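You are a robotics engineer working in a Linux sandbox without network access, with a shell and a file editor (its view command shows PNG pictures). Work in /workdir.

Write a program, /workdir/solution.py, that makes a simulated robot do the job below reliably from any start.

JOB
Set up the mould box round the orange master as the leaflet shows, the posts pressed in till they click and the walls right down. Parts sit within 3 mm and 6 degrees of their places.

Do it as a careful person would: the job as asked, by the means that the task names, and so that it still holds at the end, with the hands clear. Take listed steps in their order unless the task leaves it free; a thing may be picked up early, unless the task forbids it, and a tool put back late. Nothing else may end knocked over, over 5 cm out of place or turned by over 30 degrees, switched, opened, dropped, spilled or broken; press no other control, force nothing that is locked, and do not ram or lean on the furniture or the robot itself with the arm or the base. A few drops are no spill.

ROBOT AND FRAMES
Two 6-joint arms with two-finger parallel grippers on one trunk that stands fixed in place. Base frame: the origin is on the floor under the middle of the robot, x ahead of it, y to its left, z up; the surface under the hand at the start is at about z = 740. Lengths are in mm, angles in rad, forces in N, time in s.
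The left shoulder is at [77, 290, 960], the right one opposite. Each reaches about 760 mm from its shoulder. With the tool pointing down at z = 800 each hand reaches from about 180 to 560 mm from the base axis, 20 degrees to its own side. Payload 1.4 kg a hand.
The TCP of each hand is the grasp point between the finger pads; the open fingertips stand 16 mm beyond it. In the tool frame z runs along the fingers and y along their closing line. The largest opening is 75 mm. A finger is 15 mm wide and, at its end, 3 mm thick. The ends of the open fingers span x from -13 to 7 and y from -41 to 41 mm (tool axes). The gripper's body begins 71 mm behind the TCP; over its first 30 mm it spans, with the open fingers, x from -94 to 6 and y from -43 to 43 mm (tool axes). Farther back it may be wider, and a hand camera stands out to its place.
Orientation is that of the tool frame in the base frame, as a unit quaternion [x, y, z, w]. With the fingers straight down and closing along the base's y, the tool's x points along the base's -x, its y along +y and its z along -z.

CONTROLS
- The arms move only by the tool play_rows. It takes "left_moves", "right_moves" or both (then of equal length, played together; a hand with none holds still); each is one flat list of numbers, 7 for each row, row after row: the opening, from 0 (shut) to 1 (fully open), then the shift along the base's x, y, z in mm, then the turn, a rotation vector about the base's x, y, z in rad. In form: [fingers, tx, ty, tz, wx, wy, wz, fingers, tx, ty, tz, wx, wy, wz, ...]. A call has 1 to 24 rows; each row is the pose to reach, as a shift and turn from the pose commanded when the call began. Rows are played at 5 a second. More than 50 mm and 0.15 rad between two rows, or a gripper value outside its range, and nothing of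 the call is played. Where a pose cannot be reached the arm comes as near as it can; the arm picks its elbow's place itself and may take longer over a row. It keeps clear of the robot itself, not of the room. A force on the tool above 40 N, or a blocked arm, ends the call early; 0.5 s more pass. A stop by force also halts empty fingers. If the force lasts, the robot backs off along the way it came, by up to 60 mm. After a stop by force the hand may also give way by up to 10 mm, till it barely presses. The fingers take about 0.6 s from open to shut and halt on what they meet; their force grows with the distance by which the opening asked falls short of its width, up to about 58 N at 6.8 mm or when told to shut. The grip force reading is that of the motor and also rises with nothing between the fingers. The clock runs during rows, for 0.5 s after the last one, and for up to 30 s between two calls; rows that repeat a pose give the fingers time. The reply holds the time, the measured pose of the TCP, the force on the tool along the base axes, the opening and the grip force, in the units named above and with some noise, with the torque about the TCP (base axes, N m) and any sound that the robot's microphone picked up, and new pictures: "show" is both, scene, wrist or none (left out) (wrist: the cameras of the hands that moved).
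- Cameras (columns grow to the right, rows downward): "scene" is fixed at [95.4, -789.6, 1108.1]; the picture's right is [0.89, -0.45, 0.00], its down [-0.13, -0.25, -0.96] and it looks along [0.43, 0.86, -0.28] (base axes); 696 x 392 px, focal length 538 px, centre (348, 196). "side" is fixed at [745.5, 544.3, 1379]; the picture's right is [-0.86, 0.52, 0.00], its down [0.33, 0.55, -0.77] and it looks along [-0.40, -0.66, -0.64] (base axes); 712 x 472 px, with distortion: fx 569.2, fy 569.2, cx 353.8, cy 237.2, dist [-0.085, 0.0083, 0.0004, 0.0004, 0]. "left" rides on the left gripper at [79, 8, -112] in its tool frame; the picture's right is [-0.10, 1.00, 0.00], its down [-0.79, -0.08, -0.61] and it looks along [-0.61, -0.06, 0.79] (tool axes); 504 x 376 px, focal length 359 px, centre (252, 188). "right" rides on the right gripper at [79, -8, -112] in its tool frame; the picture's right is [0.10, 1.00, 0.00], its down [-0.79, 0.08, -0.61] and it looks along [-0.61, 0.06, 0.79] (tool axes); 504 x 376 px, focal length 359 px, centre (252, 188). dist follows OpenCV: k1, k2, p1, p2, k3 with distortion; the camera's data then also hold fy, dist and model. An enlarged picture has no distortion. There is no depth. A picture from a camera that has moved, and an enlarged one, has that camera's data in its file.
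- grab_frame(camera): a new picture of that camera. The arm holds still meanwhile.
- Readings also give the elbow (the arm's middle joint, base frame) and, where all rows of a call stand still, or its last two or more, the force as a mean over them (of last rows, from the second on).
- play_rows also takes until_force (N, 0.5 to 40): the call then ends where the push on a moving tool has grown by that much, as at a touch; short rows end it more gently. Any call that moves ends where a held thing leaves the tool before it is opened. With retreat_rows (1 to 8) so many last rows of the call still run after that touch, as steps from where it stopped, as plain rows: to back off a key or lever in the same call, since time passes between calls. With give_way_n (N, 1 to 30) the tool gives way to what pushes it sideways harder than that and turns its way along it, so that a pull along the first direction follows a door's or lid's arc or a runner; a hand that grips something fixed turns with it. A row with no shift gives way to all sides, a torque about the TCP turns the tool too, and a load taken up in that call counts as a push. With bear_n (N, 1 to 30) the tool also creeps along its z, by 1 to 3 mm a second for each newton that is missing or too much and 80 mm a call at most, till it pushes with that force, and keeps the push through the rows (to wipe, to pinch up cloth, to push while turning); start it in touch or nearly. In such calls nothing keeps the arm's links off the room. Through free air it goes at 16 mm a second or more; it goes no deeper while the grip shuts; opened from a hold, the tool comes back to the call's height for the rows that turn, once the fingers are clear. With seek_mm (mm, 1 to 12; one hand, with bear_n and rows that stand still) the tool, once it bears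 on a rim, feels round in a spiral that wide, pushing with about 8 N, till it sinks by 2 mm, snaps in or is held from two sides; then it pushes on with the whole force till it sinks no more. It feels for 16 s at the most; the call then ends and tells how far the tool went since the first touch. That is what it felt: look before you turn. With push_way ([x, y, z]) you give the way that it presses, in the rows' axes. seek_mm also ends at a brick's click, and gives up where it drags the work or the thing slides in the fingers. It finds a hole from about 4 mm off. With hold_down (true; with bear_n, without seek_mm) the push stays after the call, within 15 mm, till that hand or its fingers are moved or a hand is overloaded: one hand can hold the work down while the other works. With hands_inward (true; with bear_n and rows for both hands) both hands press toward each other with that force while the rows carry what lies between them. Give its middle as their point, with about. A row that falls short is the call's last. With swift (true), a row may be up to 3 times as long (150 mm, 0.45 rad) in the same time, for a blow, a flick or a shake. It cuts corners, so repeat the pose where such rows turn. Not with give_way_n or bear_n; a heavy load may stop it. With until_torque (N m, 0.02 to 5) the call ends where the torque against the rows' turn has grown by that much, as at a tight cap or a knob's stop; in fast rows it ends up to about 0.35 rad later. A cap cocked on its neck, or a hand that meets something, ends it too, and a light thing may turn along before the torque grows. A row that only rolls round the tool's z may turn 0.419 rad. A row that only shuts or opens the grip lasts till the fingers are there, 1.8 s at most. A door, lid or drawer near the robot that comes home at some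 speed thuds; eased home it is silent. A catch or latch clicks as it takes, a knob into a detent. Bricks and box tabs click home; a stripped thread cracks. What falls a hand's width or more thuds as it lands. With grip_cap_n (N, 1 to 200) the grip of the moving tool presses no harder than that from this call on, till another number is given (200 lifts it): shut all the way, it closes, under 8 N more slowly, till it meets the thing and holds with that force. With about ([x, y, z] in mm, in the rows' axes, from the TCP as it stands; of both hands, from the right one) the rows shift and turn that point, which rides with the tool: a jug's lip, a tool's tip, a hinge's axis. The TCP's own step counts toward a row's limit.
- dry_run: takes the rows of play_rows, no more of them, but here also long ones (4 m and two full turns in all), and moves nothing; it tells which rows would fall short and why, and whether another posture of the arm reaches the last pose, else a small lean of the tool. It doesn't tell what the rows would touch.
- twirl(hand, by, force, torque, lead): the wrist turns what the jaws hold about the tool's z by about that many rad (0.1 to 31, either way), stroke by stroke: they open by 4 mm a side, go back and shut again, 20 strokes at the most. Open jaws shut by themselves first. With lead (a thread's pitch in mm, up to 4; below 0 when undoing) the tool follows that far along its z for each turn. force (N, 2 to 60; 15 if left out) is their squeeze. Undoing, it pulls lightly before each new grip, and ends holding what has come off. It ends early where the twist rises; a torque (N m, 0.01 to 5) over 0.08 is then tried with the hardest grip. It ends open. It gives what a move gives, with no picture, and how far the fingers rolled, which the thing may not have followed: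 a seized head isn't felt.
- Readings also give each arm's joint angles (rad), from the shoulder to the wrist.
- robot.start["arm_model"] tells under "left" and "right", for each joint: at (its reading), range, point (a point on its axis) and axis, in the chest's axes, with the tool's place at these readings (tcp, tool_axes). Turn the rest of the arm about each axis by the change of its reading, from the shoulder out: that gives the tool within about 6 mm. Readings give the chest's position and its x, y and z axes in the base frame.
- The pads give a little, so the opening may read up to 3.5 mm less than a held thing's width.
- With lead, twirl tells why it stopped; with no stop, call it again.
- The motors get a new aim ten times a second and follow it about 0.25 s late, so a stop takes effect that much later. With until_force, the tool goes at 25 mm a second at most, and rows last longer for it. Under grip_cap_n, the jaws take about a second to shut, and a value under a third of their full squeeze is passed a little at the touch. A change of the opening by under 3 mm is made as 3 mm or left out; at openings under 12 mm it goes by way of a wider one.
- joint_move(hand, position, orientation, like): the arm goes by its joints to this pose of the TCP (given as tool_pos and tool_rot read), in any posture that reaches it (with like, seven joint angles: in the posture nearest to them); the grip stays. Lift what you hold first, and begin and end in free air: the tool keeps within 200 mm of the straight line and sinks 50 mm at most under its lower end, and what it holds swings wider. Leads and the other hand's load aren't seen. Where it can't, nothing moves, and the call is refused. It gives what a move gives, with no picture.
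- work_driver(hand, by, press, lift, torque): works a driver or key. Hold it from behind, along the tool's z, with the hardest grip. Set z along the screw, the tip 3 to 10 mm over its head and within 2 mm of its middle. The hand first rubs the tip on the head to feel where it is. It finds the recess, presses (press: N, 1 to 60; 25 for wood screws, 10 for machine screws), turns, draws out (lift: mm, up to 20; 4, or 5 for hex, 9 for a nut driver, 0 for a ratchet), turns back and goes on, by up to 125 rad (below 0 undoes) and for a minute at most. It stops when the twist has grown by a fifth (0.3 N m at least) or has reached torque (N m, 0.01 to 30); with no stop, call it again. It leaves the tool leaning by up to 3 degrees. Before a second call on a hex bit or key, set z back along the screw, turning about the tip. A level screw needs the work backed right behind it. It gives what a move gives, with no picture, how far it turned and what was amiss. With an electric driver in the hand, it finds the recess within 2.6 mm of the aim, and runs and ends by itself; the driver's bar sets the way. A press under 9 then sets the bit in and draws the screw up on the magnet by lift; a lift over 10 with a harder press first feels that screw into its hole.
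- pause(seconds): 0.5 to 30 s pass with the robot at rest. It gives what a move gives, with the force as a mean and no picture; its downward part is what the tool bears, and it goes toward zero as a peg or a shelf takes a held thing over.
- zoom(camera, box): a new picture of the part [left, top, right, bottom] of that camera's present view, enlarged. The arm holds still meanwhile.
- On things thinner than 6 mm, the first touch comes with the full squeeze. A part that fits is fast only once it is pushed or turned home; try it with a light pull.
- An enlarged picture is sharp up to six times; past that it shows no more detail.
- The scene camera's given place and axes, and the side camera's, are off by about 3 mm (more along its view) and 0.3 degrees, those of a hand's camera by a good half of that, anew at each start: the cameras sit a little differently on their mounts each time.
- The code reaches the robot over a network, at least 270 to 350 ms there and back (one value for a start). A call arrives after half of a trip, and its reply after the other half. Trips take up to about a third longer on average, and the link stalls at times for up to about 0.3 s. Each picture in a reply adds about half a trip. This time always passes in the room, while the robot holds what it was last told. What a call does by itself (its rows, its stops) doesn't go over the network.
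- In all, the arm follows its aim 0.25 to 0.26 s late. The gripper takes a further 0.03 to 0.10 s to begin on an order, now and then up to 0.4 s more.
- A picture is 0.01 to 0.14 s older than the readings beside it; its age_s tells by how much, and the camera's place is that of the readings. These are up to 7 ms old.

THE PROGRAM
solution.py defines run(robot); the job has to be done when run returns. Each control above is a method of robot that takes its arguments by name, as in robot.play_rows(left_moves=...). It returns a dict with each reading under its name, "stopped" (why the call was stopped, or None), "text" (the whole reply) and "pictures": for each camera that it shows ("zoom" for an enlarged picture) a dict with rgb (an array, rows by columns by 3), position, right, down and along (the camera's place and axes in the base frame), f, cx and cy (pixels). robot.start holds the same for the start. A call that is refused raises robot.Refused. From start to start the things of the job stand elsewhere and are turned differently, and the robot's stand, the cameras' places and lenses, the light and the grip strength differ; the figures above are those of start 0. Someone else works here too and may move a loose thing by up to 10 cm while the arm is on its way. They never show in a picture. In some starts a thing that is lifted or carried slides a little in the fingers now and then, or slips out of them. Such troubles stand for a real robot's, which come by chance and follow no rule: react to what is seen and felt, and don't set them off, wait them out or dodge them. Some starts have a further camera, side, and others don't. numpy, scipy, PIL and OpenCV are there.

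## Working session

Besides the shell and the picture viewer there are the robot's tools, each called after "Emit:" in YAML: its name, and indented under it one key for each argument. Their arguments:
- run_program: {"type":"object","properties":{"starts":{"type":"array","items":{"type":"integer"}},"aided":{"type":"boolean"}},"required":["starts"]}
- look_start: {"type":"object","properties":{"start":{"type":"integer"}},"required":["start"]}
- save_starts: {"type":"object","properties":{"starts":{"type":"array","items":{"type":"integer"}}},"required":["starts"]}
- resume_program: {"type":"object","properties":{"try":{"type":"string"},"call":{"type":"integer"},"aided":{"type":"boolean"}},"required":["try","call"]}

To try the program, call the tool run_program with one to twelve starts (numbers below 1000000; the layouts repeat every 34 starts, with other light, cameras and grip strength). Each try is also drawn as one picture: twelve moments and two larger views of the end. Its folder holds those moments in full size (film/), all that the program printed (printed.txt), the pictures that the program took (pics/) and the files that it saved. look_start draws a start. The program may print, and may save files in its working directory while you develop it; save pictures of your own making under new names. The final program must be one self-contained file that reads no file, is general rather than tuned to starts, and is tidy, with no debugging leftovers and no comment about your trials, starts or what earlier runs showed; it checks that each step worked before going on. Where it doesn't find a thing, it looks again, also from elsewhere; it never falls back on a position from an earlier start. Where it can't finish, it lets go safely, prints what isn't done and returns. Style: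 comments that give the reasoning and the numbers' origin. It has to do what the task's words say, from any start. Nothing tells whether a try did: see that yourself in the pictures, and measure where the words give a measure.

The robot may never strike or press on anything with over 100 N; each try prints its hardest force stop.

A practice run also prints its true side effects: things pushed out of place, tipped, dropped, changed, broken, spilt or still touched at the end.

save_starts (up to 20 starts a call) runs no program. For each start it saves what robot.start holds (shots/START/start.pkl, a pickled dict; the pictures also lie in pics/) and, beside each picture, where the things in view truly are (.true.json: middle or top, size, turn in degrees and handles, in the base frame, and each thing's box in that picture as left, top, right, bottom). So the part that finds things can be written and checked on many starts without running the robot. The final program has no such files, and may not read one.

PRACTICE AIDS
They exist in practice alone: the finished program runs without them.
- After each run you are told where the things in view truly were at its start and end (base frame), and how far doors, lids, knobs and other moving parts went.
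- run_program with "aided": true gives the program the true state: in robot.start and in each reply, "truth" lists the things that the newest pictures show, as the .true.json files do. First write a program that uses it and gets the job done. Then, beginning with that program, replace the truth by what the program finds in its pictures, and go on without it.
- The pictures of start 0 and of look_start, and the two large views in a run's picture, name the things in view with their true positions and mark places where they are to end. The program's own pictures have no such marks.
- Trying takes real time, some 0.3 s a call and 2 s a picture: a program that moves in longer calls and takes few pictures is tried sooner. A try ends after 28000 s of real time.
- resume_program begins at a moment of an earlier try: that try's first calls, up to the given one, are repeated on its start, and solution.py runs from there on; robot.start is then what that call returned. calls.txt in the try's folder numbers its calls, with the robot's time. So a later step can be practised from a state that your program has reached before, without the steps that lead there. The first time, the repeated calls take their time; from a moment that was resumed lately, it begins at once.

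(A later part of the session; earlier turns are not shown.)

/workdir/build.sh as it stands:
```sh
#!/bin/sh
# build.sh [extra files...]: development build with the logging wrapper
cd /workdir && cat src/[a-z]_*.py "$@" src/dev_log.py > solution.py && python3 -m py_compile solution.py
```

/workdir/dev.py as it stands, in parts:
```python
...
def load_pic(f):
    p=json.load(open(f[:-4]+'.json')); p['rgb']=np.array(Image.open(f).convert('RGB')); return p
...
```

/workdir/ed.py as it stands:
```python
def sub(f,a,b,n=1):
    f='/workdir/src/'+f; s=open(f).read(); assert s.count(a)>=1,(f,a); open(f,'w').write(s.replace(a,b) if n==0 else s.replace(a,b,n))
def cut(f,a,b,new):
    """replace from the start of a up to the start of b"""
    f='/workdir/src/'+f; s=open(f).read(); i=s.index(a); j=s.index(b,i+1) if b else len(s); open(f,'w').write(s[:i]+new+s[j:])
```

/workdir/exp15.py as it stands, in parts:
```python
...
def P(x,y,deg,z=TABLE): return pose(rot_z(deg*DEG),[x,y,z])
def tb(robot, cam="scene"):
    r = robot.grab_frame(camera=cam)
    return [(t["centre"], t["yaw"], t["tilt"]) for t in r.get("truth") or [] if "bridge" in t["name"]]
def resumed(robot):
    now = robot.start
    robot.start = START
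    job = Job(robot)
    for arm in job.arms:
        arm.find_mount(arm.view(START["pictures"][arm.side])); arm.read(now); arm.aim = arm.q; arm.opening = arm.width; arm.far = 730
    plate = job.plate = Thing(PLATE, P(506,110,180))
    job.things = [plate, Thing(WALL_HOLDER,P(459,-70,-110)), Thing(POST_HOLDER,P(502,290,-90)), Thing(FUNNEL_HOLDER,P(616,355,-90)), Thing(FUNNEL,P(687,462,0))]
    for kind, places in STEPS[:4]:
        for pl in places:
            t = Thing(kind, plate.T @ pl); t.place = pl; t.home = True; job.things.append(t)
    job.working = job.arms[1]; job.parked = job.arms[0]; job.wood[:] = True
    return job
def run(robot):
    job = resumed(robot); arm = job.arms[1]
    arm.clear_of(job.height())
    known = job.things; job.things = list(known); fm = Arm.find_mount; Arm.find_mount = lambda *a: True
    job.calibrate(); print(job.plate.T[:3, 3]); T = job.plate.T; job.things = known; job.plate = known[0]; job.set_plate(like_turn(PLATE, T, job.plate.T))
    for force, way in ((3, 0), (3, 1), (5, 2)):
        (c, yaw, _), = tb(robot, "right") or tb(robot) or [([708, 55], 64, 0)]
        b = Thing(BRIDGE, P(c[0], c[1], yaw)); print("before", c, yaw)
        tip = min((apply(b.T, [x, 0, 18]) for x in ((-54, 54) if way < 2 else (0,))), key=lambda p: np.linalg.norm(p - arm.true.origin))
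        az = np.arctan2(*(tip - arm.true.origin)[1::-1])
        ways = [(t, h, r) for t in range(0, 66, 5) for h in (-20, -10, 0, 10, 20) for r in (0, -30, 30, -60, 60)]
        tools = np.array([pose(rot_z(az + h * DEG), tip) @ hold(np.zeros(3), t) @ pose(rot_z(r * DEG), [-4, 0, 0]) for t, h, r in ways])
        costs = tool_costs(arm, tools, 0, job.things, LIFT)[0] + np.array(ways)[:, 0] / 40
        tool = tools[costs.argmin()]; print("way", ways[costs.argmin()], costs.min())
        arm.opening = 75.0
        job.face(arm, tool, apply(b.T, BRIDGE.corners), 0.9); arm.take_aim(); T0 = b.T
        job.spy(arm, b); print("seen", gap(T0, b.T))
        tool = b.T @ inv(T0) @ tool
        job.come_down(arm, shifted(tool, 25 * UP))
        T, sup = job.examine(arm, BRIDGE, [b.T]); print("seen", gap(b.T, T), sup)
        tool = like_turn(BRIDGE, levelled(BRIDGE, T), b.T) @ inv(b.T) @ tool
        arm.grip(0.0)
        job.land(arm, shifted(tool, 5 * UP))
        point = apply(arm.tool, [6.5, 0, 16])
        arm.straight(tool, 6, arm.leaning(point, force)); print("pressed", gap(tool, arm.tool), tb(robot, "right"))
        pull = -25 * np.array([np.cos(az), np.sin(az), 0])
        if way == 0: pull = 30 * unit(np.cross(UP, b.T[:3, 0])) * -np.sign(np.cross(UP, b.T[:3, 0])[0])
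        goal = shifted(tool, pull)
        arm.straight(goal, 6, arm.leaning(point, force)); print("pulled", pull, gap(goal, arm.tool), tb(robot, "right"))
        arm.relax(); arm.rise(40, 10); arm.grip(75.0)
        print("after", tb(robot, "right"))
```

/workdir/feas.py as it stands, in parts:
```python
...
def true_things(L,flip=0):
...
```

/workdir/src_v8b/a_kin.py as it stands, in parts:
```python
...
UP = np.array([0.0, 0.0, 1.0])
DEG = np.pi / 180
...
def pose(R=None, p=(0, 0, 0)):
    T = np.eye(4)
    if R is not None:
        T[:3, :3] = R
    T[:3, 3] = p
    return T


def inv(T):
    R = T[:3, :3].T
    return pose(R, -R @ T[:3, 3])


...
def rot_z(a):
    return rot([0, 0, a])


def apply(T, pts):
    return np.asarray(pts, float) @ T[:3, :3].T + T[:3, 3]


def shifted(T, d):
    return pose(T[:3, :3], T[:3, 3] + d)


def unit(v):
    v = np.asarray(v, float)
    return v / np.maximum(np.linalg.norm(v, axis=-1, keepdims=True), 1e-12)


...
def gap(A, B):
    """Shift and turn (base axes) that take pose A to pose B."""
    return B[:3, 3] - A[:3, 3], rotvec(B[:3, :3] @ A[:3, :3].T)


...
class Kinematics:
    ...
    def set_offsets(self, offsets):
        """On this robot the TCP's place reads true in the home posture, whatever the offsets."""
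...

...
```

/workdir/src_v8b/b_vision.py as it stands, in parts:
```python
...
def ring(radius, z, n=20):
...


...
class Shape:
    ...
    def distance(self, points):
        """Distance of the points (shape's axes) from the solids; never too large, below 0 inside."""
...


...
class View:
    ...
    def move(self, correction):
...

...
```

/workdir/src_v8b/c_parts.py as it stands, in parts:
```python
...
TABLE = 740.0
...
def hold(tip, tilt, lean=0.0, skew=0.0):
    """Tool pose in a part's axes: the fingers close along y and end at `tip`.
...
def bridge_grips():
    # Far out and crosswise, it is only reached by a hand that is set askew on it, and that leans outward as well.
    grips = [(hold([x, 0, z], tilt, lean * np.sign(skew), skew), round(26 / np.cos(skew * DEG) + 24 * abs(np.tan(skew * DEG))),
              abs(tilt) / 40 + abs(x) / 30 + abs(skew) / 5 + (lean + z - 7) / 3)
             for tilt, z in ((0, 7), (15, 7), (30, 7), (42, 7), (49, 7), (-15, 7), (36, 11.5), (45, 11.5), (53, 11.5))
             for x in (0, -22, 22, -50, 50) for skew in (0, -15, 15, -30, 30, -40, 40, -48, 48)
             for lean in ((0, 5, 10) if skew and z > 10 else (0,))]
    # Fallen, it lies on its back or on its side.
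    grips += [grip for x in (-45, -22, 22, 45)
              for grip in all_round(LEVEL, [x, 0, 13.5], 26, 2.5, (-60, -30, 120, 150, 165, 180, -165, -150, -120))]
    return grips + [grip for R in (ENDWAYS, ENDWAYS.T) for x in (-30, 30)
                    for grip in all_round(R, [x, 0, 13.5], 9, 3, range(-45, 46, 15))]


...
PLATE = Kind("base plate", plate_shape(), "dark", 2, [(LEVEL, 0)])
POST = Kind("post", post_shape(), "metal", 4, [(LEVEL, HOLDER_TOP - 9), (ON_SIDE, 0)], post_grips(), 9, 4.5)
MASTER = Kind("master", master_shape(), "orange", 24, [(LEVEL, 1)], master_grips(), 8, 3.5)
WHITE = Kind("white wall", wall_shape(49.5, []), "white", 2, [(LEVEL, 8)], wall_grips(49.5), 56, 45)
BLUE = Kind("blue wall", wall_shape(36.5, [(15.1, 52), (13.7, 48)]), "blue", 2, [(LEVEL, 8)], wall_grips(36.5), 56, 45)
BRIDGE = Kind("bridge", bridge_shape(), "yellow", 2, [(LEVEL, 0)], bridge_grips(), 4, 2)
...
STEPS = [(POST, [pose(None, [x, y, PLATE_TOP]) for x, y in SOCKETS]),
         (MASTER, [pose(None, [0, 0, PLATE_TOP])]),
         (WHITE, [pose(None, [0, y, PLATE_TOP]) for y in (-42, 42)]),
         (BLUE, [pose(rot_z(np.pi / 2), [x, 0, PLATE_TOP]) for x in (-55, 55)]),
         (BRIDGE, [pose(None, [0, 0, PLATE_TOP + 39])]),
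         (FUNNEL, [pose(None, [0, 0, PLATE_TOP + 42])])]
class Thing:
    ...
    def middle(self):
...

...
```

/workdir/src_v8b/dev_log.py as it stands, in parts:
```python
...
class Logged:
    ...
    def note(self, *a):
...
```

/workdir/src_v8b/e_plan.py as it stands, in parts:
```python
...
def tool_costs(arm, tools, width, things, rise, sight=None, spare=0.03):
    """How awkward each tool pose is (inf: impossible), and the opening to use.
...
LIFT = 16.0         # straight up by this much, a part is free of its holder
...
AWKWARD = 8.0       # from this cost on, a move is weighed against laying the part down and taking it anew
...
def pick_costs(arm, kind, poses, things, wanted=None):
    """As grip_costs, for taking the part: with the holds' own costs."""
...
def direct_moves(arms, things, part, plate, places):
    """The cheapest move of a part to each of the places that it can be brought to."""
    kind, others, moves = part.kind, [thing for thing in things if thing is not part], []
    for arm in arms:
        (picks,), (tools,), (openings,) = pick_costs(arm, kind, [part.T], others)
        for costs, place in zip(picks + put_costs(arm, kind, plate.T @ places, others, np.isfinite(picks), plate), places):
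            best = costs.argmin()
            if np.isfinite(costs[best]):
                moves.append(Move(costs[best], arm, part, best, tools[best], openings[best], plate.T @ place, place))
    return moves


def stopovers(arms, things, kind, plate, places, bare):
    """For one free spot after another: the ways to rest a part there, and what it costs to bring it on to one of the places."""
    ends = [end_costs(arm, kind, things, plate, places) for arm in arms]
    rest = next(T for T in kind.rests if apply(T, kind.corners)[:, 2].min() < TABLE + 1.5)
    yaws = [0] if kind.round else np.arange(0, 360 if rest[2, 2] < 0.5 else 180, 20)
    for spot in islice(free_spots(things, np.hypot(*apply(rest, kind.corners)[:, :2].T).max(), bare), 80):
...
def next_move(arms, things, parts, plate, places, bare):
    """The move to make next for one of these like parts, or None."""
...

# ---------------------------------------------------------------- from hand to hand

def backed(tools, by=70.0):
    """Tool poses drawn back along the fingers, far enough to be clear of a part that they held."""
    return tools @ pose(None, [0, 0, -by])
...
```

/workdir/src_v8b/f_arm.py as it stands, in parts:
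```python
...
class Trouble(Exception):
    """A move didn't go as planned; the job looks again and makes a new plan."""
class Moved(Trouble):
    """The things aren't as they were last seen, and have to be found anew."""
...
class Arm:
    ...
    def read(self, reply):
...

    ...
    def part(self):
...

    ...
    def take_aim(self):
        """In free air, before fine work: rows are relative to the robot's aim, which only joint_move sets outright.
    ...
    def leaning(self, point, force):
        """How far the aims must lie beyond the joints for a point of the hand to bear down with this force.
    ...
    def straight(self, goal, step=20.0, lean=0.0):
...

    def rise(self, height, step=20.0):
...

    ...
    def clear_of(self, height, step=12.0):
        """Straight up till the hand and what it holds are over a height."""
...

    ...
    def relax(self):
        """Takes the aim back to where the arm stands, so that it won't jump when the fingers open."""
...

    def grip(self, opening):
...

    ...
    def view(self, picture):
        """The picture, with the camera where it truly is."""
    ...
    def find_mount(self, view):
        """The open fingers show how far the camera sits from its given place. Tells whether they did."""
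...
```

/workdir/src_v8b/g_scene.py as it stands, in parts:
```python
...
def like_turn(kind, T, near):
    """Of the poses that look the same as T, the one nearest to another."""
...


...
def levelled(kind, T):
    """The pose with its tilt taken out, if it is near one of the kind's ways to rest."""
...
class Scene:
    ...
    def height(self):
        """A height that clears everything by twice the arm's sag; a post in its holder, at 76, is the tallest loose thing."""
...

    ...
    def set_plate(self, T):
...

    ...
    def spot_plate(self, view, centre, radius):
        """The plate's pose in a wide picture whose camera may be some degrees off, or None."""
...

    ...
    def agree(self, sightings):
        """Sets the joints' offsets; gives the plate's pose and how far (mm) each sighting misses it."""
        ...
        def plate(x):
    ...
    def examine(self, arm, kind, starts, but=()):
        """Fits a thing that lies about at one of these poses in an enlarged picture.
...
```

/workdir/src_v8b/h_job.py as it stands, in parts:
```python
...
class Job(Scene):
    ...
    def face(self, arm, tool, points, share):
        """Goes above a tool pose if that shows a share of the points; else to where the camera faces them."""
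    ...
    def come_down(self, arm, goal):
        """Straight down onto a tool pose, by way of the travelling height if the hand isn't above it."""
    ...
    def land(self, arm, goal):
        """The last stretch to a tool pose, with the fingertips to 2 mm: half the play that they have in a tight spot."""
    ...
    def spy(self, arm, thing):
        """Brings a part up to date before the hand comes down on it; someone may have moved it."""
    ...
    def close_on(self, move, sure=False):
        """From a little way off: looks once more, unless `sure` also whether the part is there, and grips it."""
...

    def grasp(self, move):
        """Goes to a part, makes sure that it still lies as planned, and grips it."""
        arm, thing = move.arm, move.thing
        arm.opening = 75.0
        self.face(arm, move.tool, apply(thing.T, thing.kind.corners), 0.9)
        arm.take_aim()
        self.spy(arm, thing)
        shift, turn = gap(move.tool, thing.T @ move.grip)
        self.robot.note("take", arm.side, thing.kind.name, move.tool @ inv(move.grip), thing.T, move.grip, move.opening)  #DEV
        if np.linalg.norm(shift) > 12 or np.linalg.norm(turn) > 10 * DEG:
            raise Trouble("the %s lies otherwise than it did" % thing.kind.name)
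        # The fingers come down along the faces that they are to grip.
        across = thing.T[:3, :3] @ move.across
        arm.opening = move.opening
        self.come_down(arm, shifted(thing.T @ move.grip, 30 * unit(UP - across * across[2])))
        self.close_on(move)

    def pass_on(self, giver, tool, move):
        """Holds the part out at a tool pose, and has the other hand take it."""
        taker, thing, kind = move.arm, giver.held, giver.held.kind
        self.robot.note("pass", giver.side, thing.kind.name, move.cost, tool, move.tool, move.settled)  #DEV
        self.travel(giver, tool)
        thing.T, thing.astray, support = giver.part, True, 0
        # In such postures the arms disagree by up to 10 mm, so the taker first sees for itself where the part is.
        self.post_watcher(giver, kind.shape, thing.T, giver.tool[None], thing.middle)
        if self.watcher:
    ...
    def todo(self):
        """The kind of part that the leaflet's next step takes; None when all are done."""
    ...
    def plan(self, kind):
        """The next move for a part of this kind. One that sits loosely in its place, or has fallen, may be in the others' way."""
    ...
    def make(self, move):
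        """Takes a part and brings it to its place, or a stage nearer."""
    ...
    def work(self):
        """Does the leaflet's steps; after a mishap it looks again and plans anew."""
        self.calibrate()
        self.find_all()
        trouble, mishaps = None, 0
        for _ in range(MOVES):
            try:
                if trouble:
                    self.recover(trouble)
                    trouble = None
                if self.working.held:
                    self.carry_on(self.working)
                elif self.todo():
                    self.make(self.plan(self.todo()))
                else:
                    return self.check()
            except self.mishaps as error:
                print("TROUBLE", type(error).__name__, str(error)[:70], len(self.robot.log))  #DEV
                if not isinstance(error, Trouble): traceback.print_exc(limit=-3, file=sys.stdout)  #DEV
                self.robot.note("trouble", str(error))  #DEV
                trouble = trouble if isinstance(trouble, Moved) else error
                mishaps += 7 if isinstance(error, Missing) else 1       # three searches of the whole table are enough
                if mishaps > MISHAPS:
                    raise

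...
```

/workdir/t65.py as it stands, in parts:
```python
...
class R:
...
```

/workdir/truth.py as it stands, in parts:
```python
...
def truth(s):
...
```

Emit:
resume_program:
  try: "026_start187"
  call: 689
  aided: true

```text
start 187: the program crashed; ended at 1487 s after 89 calls; force stops 0; side effects: none; picture: runs/033_start187/film.png
truly, at the start (base frame, mm): mould base plate middle [506.0, 110.0, 752.0], turned 180.0 degrees; fluted master model middle [608.0, 243.0, 756.0], turned 160.0 degrees; long white wall middle [391.0, -45.0, 774.0], turned -110.0 degrees; notched blue wall middle [436.0, -62.0, 774.0], turned -110.0 degrees; long white wall middle [481.0, -79.0, 774.0], turned -110.0 degrees; notched blue wall middle [526.0, -95.0, 774.0], turned -110.0 degrees; yellow bridge bar middle [662.0, 43.0, 749.0], turned 82.0 degrees; red pouring funnel middle [687.0, 462.0, 763.0], turned 97.0 degrees; slotted corner post middle [417.0, 337.0, 750.0], turned 17.0 degrees; slotted corner post middle [385.0, 268.0, 750.0], turned 66.0 degrees; slotted corner post middle [495.0, 389.0, 750.0], turned 87.0 degrees; slotted corner post middle [528.0, 264.0, 783.0], turned -90.0 degrees; post holder middle [502.0, 290.0, 750.0], turned -90.0 degrees; wall holder middle [459.0, -70.0, 750.0], turned -110.0 degrees; funnel holder middle [616.0, 355.0, 752.0], turned -90.0 degrees; small orange stud middle [491.0, -278.0, 760.0], turned -90.0 degrees
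truly, at the end (base frame, mm): mould base plate middle [506.0, 110.0, 752.0], turned 180.0 degrees; fluted master model middle [506.0, 110.0, 772.0], turned 160.0 degrees; long white wall middle [507.0, 152.0, 782.0], turned 0.0 degrees; notched blue wall middle [451.0, 111.0, 782.0], turned -90.0 degrees; long white wall middle [505.0, 68.0, 782.0], turned 179.0 degrees; notched blue wall middle [561.0, 110.0, 782.0], turned -91.0 degrees; yellow bridge bar middle [708.0, 55.0, 749.0], turned 64.0 degrees; red pouring funnel middle [687.0, 462.0, 763.0], turned 97.0 degrees; slotted corner post middle [451.0, 153.0, 780.0], turned 90.0 degrees; slotted corner post middle [561.0, 152.0, 780.0], turned 180.0 degrees; slotted corner post middle [451.0, 69.0, 780.0], turned 180.0 degrees; slotted corner post middle [561.0, 68.0, 780.0], turned -90.0 degrees; wall holder middle [460.0, -70.0, 750.0], turned -110.0 degrees; post holder middle [501.0, 290.0, 750.0], turned -90.0 degrees; small orange stud middle [533.0, -278.0, 760.0], turned -90.0 degrees; yellow centre cover middle [629.0, -265.0, 745.0], turned -90.0 degrees
cpu 12 s, wall 71 s, 89 calls {'play_rows': [51, 43.4], 'joint_move': [2, 0.7], 'grab_frame': [36, 15.4]}
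Traceback (most recent call last):
  File "solution.py", line 2733, in run
    _run(L)
    ~~~~^^^
  File "solution.py", line 2659, in run
    job.calibrate(); print(job.plate.T[:3, 3]); T = job.plate.T; job.things = known; job.plate = known[0]; job.set_plate(like_turn(PLATE, T, job.plate.T))
    ~~~~~~~~~~~~~^^
  File "solution.py", line 1862, in calibrate
    raise Trouble("the base plate wasn't found")
<run_path>.Trouble: the base plate wasn't found
```

```bash
cd /workdir && cat > t69.py <<'E'
from t65 import *
def offline_cal(run,n):
    job=Job(R(n))
    for arm in job.arms: arm.find_mount(arm.view(job.robot.start['pictures'][arm.side]))
    fs=sorted([f for f in glob.glob(run+'/pics/*.png') if not os.path.basename(f).startswith('000_')],key=lambda f:int(os.path.basename(f).split('_')[0]))[1:15]
    from truth import truth
    at=np.array([t['centre'] for t in truth(n) if t['name']=='mould base plate'][0][:2]); S=[]
    for f in fs:
        arm=job.arms['right' in f]; v=arm.view(load_pic(f)); seen=job.spot_plate(v,at,140)
        if seen is not None: S.append((arm,v.q,inv(v.pose)@seen)); T,m=job.agree(S)
    print(len(S),m.round(1),T[:3,3]); return job,T
if __name__=='__main__':
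    job,T=offline_cal('runs/026_start187',187)
    print('OFFS=',[a.true.offsets.tolist() for a in job.arms]); print('PT=',T.tolist())
E
python3 t69.py | tee /tmp/o.txt; python3 - <<'E'
o=open('/tmp/o.txt').read().split('\n',1)[1]
s=open('/workdir/exp15.py').read()
i=s.index('    known = job.things; job.things'); j=s.index('    for force, way in')
s=o+s[:i]+s[j:]
s=s.replace("    job.working = job.arms[1];","    for arm, o in zip(job.arms, OFFS): arm.true.set_offsets(np.array(o))\n    job.set_plate(like_turn(PLATE, np.array(PT), plate.T))\n    job.working = job.arms[1];")
open('/workdir/exp15.py','w').write(s)
E
./build.sh exp_s187.py exp15.py
```

```text
14 [1.1 0.3 0.8 0.5 0.9 0.6 0.8 0.6 0.8 0.8 0.6 1.  0.8 1.2] [505.45 110.45 740.  ]
OFFS= [[0.002916858156695161, -0.0034019569962400703, -0.008986860948147731, -0.040745035190644714, 0.014055586979686684, 0.04902686456604339], [0.009995433275069658, 0.0022751934732214408, -0.002255646899120253, -0.012097254776827115, 0.028898787637799194, 0.05538542789124733]]
PT= [[0.999974397428923, 0.0071557310361966145, 0.0, 505.4528539968468], [-0.0071557310361966145, 0.999974397428923, 0.0, 110.45040565208335], [0.0, 0.0, 1.0, 740.0], [0.0, 0.0, 0.0, 1.0]]
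```

Emit:
resume_program:
  try: "026_start187"
  call: 689
  aided: true

```text
start 187: the program ran to its end; ended at 1403 s after 60 calls; force stops 0; side effects: none; picture: runs/034_start187/film.png
truly, at the start (base frame, mm): mould base plate middle [506.0, 110.0, 752.0], turned 180.0 degrees; fluted master model middle [608.0, 243.0, 756.0], turned 160.0 degrees; long white wall middle [391.0, -45.0, 774.0], turned -110.0 degrees; notched blue wall middle [436.0, -62.0, 774.0], turned -110.0 degrees; long white wall middle [481.0, -79.0, 774.0], turned -110.0 degrees; notched blue wall middle [526.0, -95.0, 774.0], turned -110.0 degrees; yellow bridge bar middle [662.0, 43.0, 749.0], turned 82.0 degrees; red pouring funnel middle [687.0, 462.0, 763.0], turned 97.0 degrees; slotted corner post middle [417.0, 337.0, 750.0], turned 17.0 degrees; slotted corner post middle [385.0, 268.0, 750.0], turned 66.0 degrees; slotted corner post middle [495.0, 389.0, 750.0], turned 87.0 degrees; slotted corner post middle [528.0, 264.0, 783.0], turned -90.0 degrees; post holder middle [502.0, 290.0, 750.0], turned -90.0 degrees; wall holder middle [459.0, -70.0, 750.0], turned -110.0 degrees; funnel holder middle [616.0, 355.0, 752.0], turned -90.0 degrees; small orange stud middle [491.0, -278.0, 760.0], turned -90.0 degrees
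truly, at the end (base frame, mm): mould base plate middle [498.0, 102.0, 752.0], turned 174.0 degrees; fluted master model middle [498.0, 103.0, 772.0], turned 155.0 degrees; long white wall middle [503.0, 144.0, 782.0], turned -6.0 degrees; notched blue wall middle [444.0, 109.0, 782.0], turned -96.0 degrees; long white wall middle [494.0, 61.0, 782.0], turned 174.0 degrees; notched blue wall middle [553.0, 97.0, 782.0], turned -96.0 degrees; yellow bridge bar middle [686.0, 35.0, 749.0], turned 55.0 degrees; red pouring funnel middle [687.0, 462.0, 763.0], turned 97.0 degrees; slotted corner post middle [448.0, 150.0, 780.0], turned 84.0 degrees; slotted corner post middle [557.0, 138.0, 780.0], turned 174.0 degrees; slotted corner post middle [439.0, 66.0, 780.0], turned 174.0 degrees; slotted corner post middle [549.0, 55.0, 780.0], turned -96.0 degrees; mould box leaflet middle [856.0, 103.0, 873.0], turned -88.0 degrees; wall holder middle [460.0, -70.0, 750.0], turned -110.0 degrees; yellow centre cover middle [629.0, -265.0, 745.0], turned -90.0 degrees; post holder middle [501.0, 290.0, 750.0], turned -90.0 degrees
before [708.0, 55.0, 749.0] 64.0
way (55, 20, -60) 2.1437233812185537
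seen (array([-1.35064571,  1.37121738, -2.1728547 ]), array([-8.44416424e-07, -1.74333811e-06, -1.27337980e-03]))
seen (array([-0.95381098, -2.23862418, -1.14841825]), array([ 0.00302891,  0.02001367, -0.00945178])) 0.6510203609220927
pressed (array([-1.0693988 , -0.35828444, -1.57727157]), array([-0.00183917,  0.00455812,  0.00106576])) [([709.0, 56.0, 749.0], 64.0, 0)]
pulled [-26.94705314  13.18545892   0.        ] (array([ 4.8403818 , -5.60881643, -0.45409349]), array([-0.00677368, -0.01151174, -0.01301188])) [([701.0, 58.0, 749.0], 59.0, 0)]
after [([701.0, 58.0, 749.0], 59.0, 0)]
before [701.0, 58.0, 749.0] 59.0
way (55, 20, -60) 2.0720384017257754
seen (array([-2.76674908,  0.5794119 , -3.04811362]), array([-6.74102472e-07, -9.22524884e-07,  4.87941721e-03]))
seen (array([ 0.36511011, -1.29812263, -0.59012737]), array([ 0.00510395,  0.01990069, -0.00902015])) 0.6776934098289294
pressed (array([-2.13453469, -0.69297718, -0.7385099 ]), array([-0.00703847,  0.00973352, -0.00381878])) [([701.0, 58.0, 749.0], 59.0, 0)]
pulled [-22.30120041 -11.29851584  -0.        ] (array([ 1.92750249, -0.68911151, -0.29935699]), array([-0.00034651, -0.00684657, -0.00311163])) [([694.0, 52.0, 749.0], 55.0, 0)]
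after [([693.0, 52.0, 749.0], 55.0, 0)]
before [693.0, 52.0, 749.0] 55.0
way (60, 10, -60) 4.556834511696502
seen (array([-2.31203323,  0.67514026, -3.13410478]), array([-6.90918351e-07, -9.12268768e-07,  1.21979644e-02]))
seen (array([-1.42497493,  0.87965679, -0.01616198]), array([ 0.00555043,  0.02075279, -0.00592005])) 0.630007507855506
pressed (array([-2.35228384, -1.46442869, -4.54817771]), array([-0.00323789,  0.02249971,  0.00270912])) [([695.0, 52.0, 749.0], 55.0, 0)]
pulled [-21.86693815 -12.11763245  -0.        ] (array([ 5.03246689, -7.08781495, -1.98118434]), array([ 0.01048406, -0.00164146, -0.04730935])) [([686.0, 35.0, 749.0], 55.0, 0)]
after [([686.0, 35.0, 749.0], 55.0, 0)]
cpu 3 s, wall 41 s, 60 calls {'play_rows': [32, 27.0], 'grab_frame': [15, 6.6], 'joint_move': [4, 1.1], 'zoom': [9, 3.8]}
```

```bash
cd /workdir && python3 - <<'E'
s=open('exp15.py').read()
s=s[:s.index('def run(robot):')]+'''def run(robot):
    job = resumed(robot); arm = job.arms[1]
    arm.clear_of(job.height())
    for force, way in ((7, 1), (5, 0), (3, 1), (5, 1)):
        (c, yaw, _), = tb(robot, "right") or tb(robot) or [([708, 55], 64, 0)]
        b = Thing(BRIDGE, P(c[0], c[1], yaw)); print("before", c, yaw)
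        tip = min((apply(b.T, [x, 0, 18]) for x in (-50, 50)), key=lambda p: np.linalg.norm(p - arm.true.origin))
        az = np.arctan2(*(tip - arm.true.origin)[1::-1])
        pull = -30 * np.array([np.cos(az + 0.3), np.sin(az + 0.3), 0])
        if way == 0: pull = 30 * unit(np.cross(UP, b.T[:3, 0])) * -np.sign(np.cross(UP, b.T[:3, 0])[0])
        ways = [(t, h, r) for t in range(0, 66, 5) for h in (-20, -10, 0, 10, 20) for r in (0, -30, 30, -60, 60)]
        tools = np.array([pose(rot_z(az + h * DEG), tip) @ hold(np.zeros(3), t) @ pose(rot_z(r * DEG), [-4, 0, 0]) for t, h, r in ways])
        costs = tool_costs(arm, tools, 0, job.things, LIFT)[0] + np.array(ways)[:, 0] / 40 + tool_costs(arm, pose(None, pull) @ tools, 0, job.things, LIFT)[0]
        tool = tools[costs.argmin()]; print("way", ways[costs.argmin()], costs.min())
        if np.isinf(costs.min()): continue
        arm.opening = 75.0
        job.face(arm, tool, apply(b.T, BRIDGE.corners), 0.9); arm.take_aim(); T0 = b.T
        job.spy(arm, b)
        tool = b.T @ inv(T0) @ tool
        job.come_down(arm, shifted(tool, 25 * UP))
        T, sup = job.examine(arm, BRIDGE, [b.T])
        tool = like_turn(BRIDGE, levelled(BRIDGE, T), b.T) @ inv(b.T) @ tool
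        arm.grip(0.0)
        job.land(arm, shifted(tool, 5 * UP))
        point = apply(arm.tool, [6.5, 0, 16])
        def state():
            F = robot.log[-1][2]["right_wrist_force"]
            (c, yaw, t), = tb(robot, "right") or [([0, 0], 0, 0)]
            return apply(arm.tool, [5, 0, 16]).round(1), min((apply(P(c[0], c[1], yaw), [x, 0, 18]) for x in (-50, 50)), key=lambda p: np.linalg.norm(p - arm.true.origin)).round(1), yaw, t, F
        arm.straight(tool, 6, arm.leaning(point, force)); print("pressed", force, *state())
        for k in (1, 2, 3):
            goal = shifted(tool, pull * k / 3)
            arm.straight(goal, 6, arm.leaning(point, force)); print("pulled", *state())
        arm.relax(); arm.rise(40, 10); arm.grip(75.0)
        print("after", tb(robot, "right"))
'''
open('exp15.py','w').write(s)
E
./build.sh exp_s187.py exp15.py
```

```text
(no output)
```

Emit:
resume_program:
  try: "026_start187"
  call: 689
  aided: true

```text
start 187: the program ran to its end; ended at 1449 s after 91 calls; force stops 0; side effects: none; picture: runs/035_start187/film.png
truly, at the start (base frame, mm): mould base plate middle [506.0, 110.0, 752.0], turned 180.0 degrees; fluted master model middle [608.0, 243.0, 756.0], turned 160.0 degrees; long white wall middle [391.0, -45.0, 774.0], turned -110.0 degrees; notched blue wall middle [436.0, -62.0, 774.0], turned -110.0 degrees; long white wall middle [481.0, -79.0, 774.0], turned -110.0 degrees; notched blue wall middle [526.0, -95.0, 774.0], turned -110.0 degrees; yellow bridge bar middle [662.0, 43.0, 749.0], turned 82.0 degrees; red pouring funnel middle [687.0, 462.0, 763.0], turned 97.0 degrees; slotted corner post middle [417.0, 337.0, 750.0], turned 17.0 degrees; slotted corner post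 middle [385.0, 268.0, 750.0], turned 66.0 degrees; slotted corner post middle [495.0, 389.0, 750.0], turned 87.0 degrees; slotted corner post middle [528.0, 264.0, 783.0], turned -90.0 degrees; post holder middle [502.0, 290.0, 750.0], turned -90.0 degrees; wall holder middle [459.0, -70.0, 750.0], turned -110.0 degrees; funnel holder middle [616.0, 355.0, 752.0], turned -90.0 degrees; small orange stud middle [491.0, -278.0, 760.0], turned -90.0 degrees
truly, at the end (base frame, mm): mould base plate middle [506.0, 110.0, 752.0], turned 180.0 degrees; fluted master model middle [506.0, 110.0, 772.0], turned 160.0 degrees; long white wall middle [507.0, 152.0, 782.0], turned 0.0 degrees; notched blue wall middle [451.0, 111.0, 782.0], turned -90.0 degrees; long white wall middle [505.0, 68.0, 782.0], turned 179.0 degrees; notched blue wall middle [561.0, 110.0, 782.0], turned -91.0 degrees; yellow bridge bar middle [665.0, 31.0, 749.0], turned 56.0 degrees; red pouring funnel middle [687.0, 462.0, 763.0], turned 97.0 degrees; slotted corner post middle [451.0, 153.0, 780.0], turned 90.0 degrees; slotted corner post middle [561.0, 152.0, 780.0], turned 180.0 degrees; slotted corner post middle [451.0, 69.0, 780.0], turned 180.0 degrees; slotted corner post middle [561.0, 68.0, 780.0], turned -90.0 degrees; wall holder middle [460.0, -70.0, 750.0], turned -110.0 degrees; yellow centre cover middle [629.0, -265.0, 745.0], turned -90.0 degrees; mould box leaflet middle [856.0, 103.0, 873.0], turned -88.0 degrees; small orange stud middle [533.0, -278.0, 760.0], turned -90.0 degrees
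before [708.0, 55.0, 749.0] 64.0
way (55, 20, -60) 2.8281123017089853
pressed 7 [685.9   4.8 752. ] [688.1  11.1 758. ] 64.0 0 [-4.4, -2.4, 9.0]
pulled [681.    3.1 754.5] [683.3   8.4 758. ] 63.0 0 [3.5, 2.7, 5.4]
pulled [674.1  -5.5 753.9] [676.3   1.4 758. ] 63.0 0 [3.8, 2.7, 4.7]
pulled [665.   -8.8 753.8] [667.5  -3.1 758. ] 62.0 0 [3.2, 2.6, 3.8]
after [([691.0, 41.0, 749.0], 62.0, 0)]
before [691.0, 41.0, 749.0] 62.0
way (50, 0, 60) 2.6617271731146546
pressed 5 [6.610e+02 3.000e-01 7.533e+02] [668.5  -2.1 758. ] 62.0 0 [-1.2, 0.0, 6.4]
pulled [659.7   3.7 755.4] [668.5  -2.1 758. ] 62.0 0 [5.0, 1.5, 2.2]
pulled [651.5   5.4 754.3] [661.   -1.3 758. ] 60.0 0 [1.6, -0.4, 3.8]
pulled [643.5   9.5 755.7] [653.5   1.6 758. ] 58.0 0 [4.6, -0.7, 3.1]
after [([679.0, 44.0, 749.0], 58.0, 0)]
before [679.0, 44.0, 749.0] 58.0
way (45, 20, -60) 2.5288970250287117
pressed 3 [ 6.536e+02 -3.000e-01  7.559e+02] [655.5   2.6 758. ] 58.0 0 [-4.8, -3.0, 4.4]
pulled [649.1  -4.9 756.8] [655.5   2.6 758. ] 58.0 0 [3.9, 3.0, 1.3]
pulled [641.3 -15.7 755.4] [654.8   3.1 758. ] 57.0 0 [1.8, 0.6, 0.9]
pulled [625.5 -24.1 740.6] [654.8   3.1 758. ] 57.0 0 [4.0, 2.7, 0.3]
after [([682.0, 45.0, 749.0], 57.0, 0)]
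before [682.0, 45.0, 749.0] 57.0
way (50, 20, -60) 2.5489744693843677
pressed 5 [653.5  -0.  753.8] [655.8   4.1 758. ] 57.0 0 [-4.4, -3.2, 6.7]
pulled [650.6  -4.2 755.6] [652.8   2.1 758. ] 57.0 0 [4.2, 2.2, 3.5]
pulled [643.3  -9.5 756. ] [645.8  -3.9 758. ] 57.0 0 [3.2, 3.2, 3.2]
pulled [635.3 -16.3 756. ] [637.  -10.5 758. ] 56.0 0 [3.2, 2.4, 3.2]
after [([665.0, 31.0, 749.0], 56.0, 0)]
cpu 4 s, wall 76 s, 91 calls {'play_rows': [46, 43.4], 'grab_frame': [28, 19.0], 'joint_move': [5, 1.6], 'zoom': [12, 8.6]}
```

```bash
cd /workdir && grep -n "def ring" -A5 src/b_vision.py && python3 - <<'E'
from ed import *
sub('c_parts.py','''    # Far out and crosswise, it is only reached by a hand that is set askew on it, and that leans outward as well.
''','''    # Far out and crosswise, it is only reached by a hand that is set askew on it, and that leans outward as well.
    # The fingertips stay 12 mm past its nearest corner: pinched by that corner, it would shoot away.
''')
sub('c_parts.py','''             for x in (0, -22, 22, -50, 50) for skew in (0, -15, 15, -30, 30, -40, 40, -48, 48)
''','''             for x in (0, -22, 22, -36, 36, -50, 50) for skew in (0, -15, 15, -30, 30, -40, 40, -48, 48)
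             if (69 - abs(x)) * np.cos(skew * DEG) - 13 * abs(np.sin(skew * DEG)) > 12
''')
sub('e_plan.py','''

# ---------------------------------------------------------------- from hand to hand
''','''

# ---------------------------------------------------------------- where no hold fits

class Pull:
    """One arm bears on a thing with its shut fingertips, and draws it a way over the table."""

    def __init__(self, cost, arm, thing, tool, way):
        self.cost, self.arm, self.thing, self.tool, self.way = cost, arm, thing, tool, way


def presses(arm, part):
    """Tool poses that set the shut fingertips on a part's upper face: 18 mm from its edges, or in its middle."""
    half, up = np.ptp(part.kind.corners, axis=0) / 2, part.T[2, :3]
    inside = np.maximum(half - 18, 0) * list(product((-1, 0, 1), repeat=3))
    face = np.unique(np.where(np.abs(up) == np.abs(up).max(), half * np.sign(up), inside), axis=0)
    return np.array([pose(rot_z(np.arctan2(*(at - arm.true.origin)[1::-1]) + turn * DEG), at)
                     @ hold(np.zeros(3), tilt) @ pose(rot_z(roll * DEG), [-4, 0, 0])
                     for at in apply(part.T, part.kind.middle + face)
                     for turn in (-20, 0, 20) for tilt in (0, 20, 35, 45, 50, 55, 60) for roll in (0, -60, 60)])


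def pulls(arms, things, part):
    """The ways to draw a part to where it is easier to take, or at least nearer and freer."""
    others, points = [thing for thing in things if thing is not part], apply(part.T, part.kind.shape.points)

    def room(way):
        return min(thing.distance(points + way).min() for thing in others)

    # The part comes no nearer than 8 mm to any other thing, and doesn't go out toward the leaflet.
    ways = [way for way in np.vstack([ring(25, 0, 12), ring(45, 0, 12)]) if way[0] < max(625 - points[:, 0].max(), 1)
            and min(room(share * way) for share in (0.25, 0.5, 0.75, 1)) > min(room(0), 8) - 0.5]
    starts = [(arm, presses(arm, part)) for arm in arms]
    starts = [(arm, tools, tool_costs(arm, pose(None, 6 * UP) @ tools, 0, things, LIFT)[0]) for arm, tools in starts]
    starts = [(arm, tools[np.isfinite(costs)], costs[np.isfinite(costs)]) for arm, tools, costs in starts]
    for way, (arm, tools, costs) in product(ways, [start for start in starts if len(start[1])]):
        costs = costs + sum(tool_costs(arm, pose(None, share * way) @ tools, 0, others, LIFT)[0] for share in (0.5, 1))
        if np.isfinite(costs.min()):
            after = min(pick_costs(taker, part.kind, [shifted(part.T, way)], others)[0].min() for taker in arms)
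            far = np.linalg.norm(part.middle + way - arm.true.origin)
            cost = costs.min() / 2 + min(after, 4 * AWKWARD) + (far - min(room(way), 30)) / 10
            yield Pull(cost, arm, part, tools[costs.argmin()], way)


# ---------------------------------------------------------------- from hand to hand
''')
cut('h_job.py','    def grasp(self, move):','    def pass_on(','''    def approach(self, move):
        """Goes above a part and makes sure that it still lies as planned. Gives the move's tool pose, brought up to date."""
        arm, thing, on_part = move.arm, move.thing, inv(move.thing.T) @ move.tool
        arm.opening = 75.0
        self.face(arm, move.tool, apply(thing.T, thing.kind.corners), 0.9)
        arm.take_aim()
        self.spy(arm, thing)
        shift, turn = gap(move.tool, thing.T @ on_part)
        self.robot.note("take", arm.side, thing.kind.name, move.tool @ inv(on_part), thing.T, on_part, getattr(move, "opening", 0))  #DEV
        if np.linalg.norm(shift) > 12 or np.linalg.norm(turn) > 10 * DEG:
            raise Trouble("the %s lies otherwise than it did" % thing.kind.name)
        return thing.T @ on_part

    def grasp(self, move):
        """Goes to a part and grips it; the fingers come down along the faces that they are to grip."""
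        tool = self.approach(move)
        across = move.thing.T[:3, :3] @ move.across
        move.arm.opening = move.opening
        self.come_down(move.arm, shifted(tool, 30 * unit(UP - across * across[2])))
        self.close_on(move)

    def draw(self, pull):
        """Draws a part over the table with the shut fingertips, and looks where it has got to."""
        arm, thing = pull.arm, pull.thing
        print("PULL", thing.kind.name, arm.side, thing.middle.round(), pull.way.round(), round(pull.cost, 1), len(self.robot.log))  #DEV
        thing.failures += 1
        tool = self.approach(pull)
        arm.opening = 0.0
        self.come_down(arm, shifted(tool, 30 * UP))
        self.land(arm, shifted(tool, 6 * UP))
        # Of 7 N, the joints' friction leaves about half on the way: enough for the rubber pads to take the part along.
        for goal in (tool, shifted(tool, pull.way)):
            arm.straight(goal, 6, arm.leaning(apply(arm.tool, [0, 0, 16]), 7))
        thing.T = shifted(thing.T, gap(tool, arm.tool)[0] * [1, 1, 0])
        arm.relax()
        arm.clear_of(self.height())
        arm.opening = 75.0
        self.face(arm, arm.tool, apply(thing.T, thing.kind.corners), 0.9)
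        self.spy(arm, thing)
        print("PULLED", thing.middle.round())  #DEV

''')
sub('h_job.py','''                return move
        raise Moved("no way was found to move a %s" % kind.name)
''','''                return move
        # What stands in a holder would take the holder along, and a round part would tip or roll.
        flat = [thing for thing in parts if (thing.astray or thing.middle[2] < TABLE + 15) and not kind.round and thing.failures < 4]
        pull = min((pull for thing in flat for pull in pulls(self.arms, self.things, thing)), key=lambda pull: pull.cost, default=None)
        if pull is None:
            raise Moved("no way was found to move a %s" % kind.name)
        return pull
''')
sub('h_job.py','''                    self.make(self.plan(self.todo()))
''','''                    move = self.plan(self.todo())
                    (self.draw if isinstance(move, Pull) else self.make)(move)
''')
E
cat > t70.py <<'E'
# the bridge step on every layout under random joint offsets, with pulls simulated as plain shifts
from feas import *
from multiprocessing import Pool
def one(a_):
    s,seed=a_; rng=np.random.default_rng(seed); t0=time.time()
    for a in arms: a.true.set_offsets(rng.normal(size=6)*[0.6,0.4,0.5,1.5,1.5,2.5]*DEG)
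    things=true_things(truth(s)); plate=[t for t in things if t.kind is PLATE][0]; b=[t for t in things if t.kind is BRIDGE][0]
    for a in arms: a.far=max([625]+[apply(t.T,t.kind.corners)[:,0].max() for t in things])
    b.T=shifted(b.T,[*rng.normal(size=2)*1.5,0])
    things=[t for t in things if t.kind not in (POST,MASTER,WHITE,BLUE)]+[Thing(k,plate.T@p) for k,ps in STEPS[:4] for p in ps]
    places=np.array(STEPS[4][1]); out=''
    for it in range(5):
        m=next_move(arms,things,[b],plate,places,lambda s,r:True)
        if m is None:
            p=min(pulls(arms,things,b),key=lambda p:p.cost,default=None)
            if p is None: out+=' NONE'; break
            out+=' PULL%s%s:%.0f'%(p.arm.side[0],p.way[:2].round(),p.cost); b.T=shifted(b.T,0.85*p.way); continue
        y=m.grip[:3,1]; out+=' %s x%.0f s%.0f %s%.0f'%(m.arm.side[0],abs(apply(m.grip,[1,0,16])[0]),np.degrees(np.arctan2(abs(y[0]),abs(y[1]))),':' if m.place is not None else '>' if m.goal is not None else '^',m.cost)
        if m.place is not None or m.goal is None: break
        b.T=m.goal
    return 'L%d/%d%s  %.0fs'%(s,seed,out,time.time()-t0)
if __name__=='__main__':
    with Pool(2) as p:
        for r in p.imap(one,[(int(s),k) for s in sys.argv[2:] for k in range(int(sys.argv[1]))]): print(r,flush=True)
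E
timeout 560 python3 t70.py 8 17 32 30 16
```

```text
9:def ring(radius, z, n=20):
10-    a = np.arange(n) * 2 * np.pi / n
11-    return np.stack([radius * np.cos(a), radius * np.sin(a), np.full(n, float(z))], 1)
12-
13-
14-def rectangle(hx, hy, z, at=(0, 0)):
L17/0 l x0 s30 :17  4s
L17/1 r x50 s15 >18 l x0 s0 :2  5s
L17/2 r x36 s48 :27  4s
L17/3 r x22 s30 :14  5s
L17/4 l x22 s40 :17  4s
L17/5 r x36 s15 :16  5s
L17/6 l x22 s40 :19  4s
L17/7 l x36 s40 :29  4s
L32/0 l x36 s48 :37  4s
L32/1 PULLl[-45.   0.]:72 r x36 s15 :11  8s
L32/2 PULLl[-45.   0.]:74 r x36 s15 :12  8s
L32/3 r x50 s15 >15 l x0 s0 :2  6s
L32/4 l x36 s48 :37  4s
L32/5 r x22 s30 :18  5s
L32/6 PULLl[-45.   0.]:72 r x36 s15 :11  8s
L32/7 PULLl[-45.   0.]:74 r x36 s15 :13  8s
L30/0 l x36 s48 :18  6s
L30/1 l x0 s48 :24  6s
L30/2 l x0 s48 :28  5s
L30/3 l x36 s40 :20  6s
L30/4 l x36 s40 :17  6s
L30/5 l x36 s48 :17  6s
L30/6 l x36 s48 :17  6s
L30/7 l x0 s48 :24  6s
L16/0 l x0 s48 :17  8s
L16/1 r x36 s15 :19  8s
L16/2 r x36 s15 :19  7s
L16/3 r x36 s0 :9  9s
L16/4 l x0 s48 :16  9s
L16/5 r x50 s0 >9 l x0 s0 :2  11s
L16/6 r x36 s15 :18  9s
L16/7 l x22 s48 :19  8s
```

```bash
cd /workdir; ls; cat final.sh build.sh; wc -l src/*; cat exp9.py
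```

```text
__pycache__
build.sh
cal0.pkl
cals.pkl
data.py
dev.py
ed.py
exp1.py
exp10.py
exp11.py
exp12.py
exp13.py
exp14.py
exp15.py
exp2.py
exp3.py
exp4.py
exp5.py
exp6.py
exp7.py
exp8.py
exp9.py
exp_base.py
exp_s187.py
feas.py
feas2.py
feas3.py
final.sh
floors.pkl
h_job_v1.py
leaf.pkl
m1.py
m2.py
m3.py
m4.py
m5.py
m6.py
m7.py
m8.py
maps.py
mont.py
nl.py
offs.pkl
ov.py
pics
plate_par.pkl
plate_sg.pkl
q.py
rp.py
runs
search.pkl
shots
sight.pkl
solution.py
src
src_v2
src_v3
src_v4
src_v5
src_v6
src_v7
src_v8
src_v8b
st.py
start0
t1.py
t10.py
t11.py
t12.py
t13.py
t14.py
t15.py
t16.py
t17.py
t18.py
t19.py
t2.py
t20.py
t21.py
t22.py
t23.py
t24.py
t25.py
t26.py
t27.py
t28.py
t29.py
t3.py
t30.py
t31.py
t32.py
t33.py
t34.py
t35.py
t36.py
t37.py
t38.py
t39.py
t4.py
t40.py
t41.py
t42.py
t43.py
t44.py
t45.py
t46.py
t47.py
t48.py
t49.py
t5.py
t50.py
t51.py
t52.py
t53.py
t54.py
t55.py
t56.py
t57.py
t58.py
t59.py
t6.py
t60.py
t61.py
t62.py
t63.py
t64.py
t65.py
t66.py
t67.py
t68.py
t69.py
t7.py
t70.py
t8.py
t9.py
tr.py
truth.py
#!/bin/sh
# final.sh: the delivered file, without the development lines
cd /workdir && cat src/[a-z]_*.py | grep -v '#DEV$' > ${1:-solution.py} && python3 -m py_compile ${1:-solution.py}
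#!/bin/sh
# build.sh [extra files...]: development build with the logging wrapper
cd /workdir && cat src/[a-z]_*.py "$@" src/dev_log.py > solution.py && python3 -m py_compile solution.py
   191 src/a_kin.py
   342 src/b_vision.py
   349 src/c_parts.py
   190 src/d_find.py
    53 src/dev_log.py
   361 src/e_plan.py
   287 src/f_arm.py
   444 src/g_scene.py
   544 src/h_job.py
  2761 total
WALL_LIMIT = 2200
MISHAPS = 6
```

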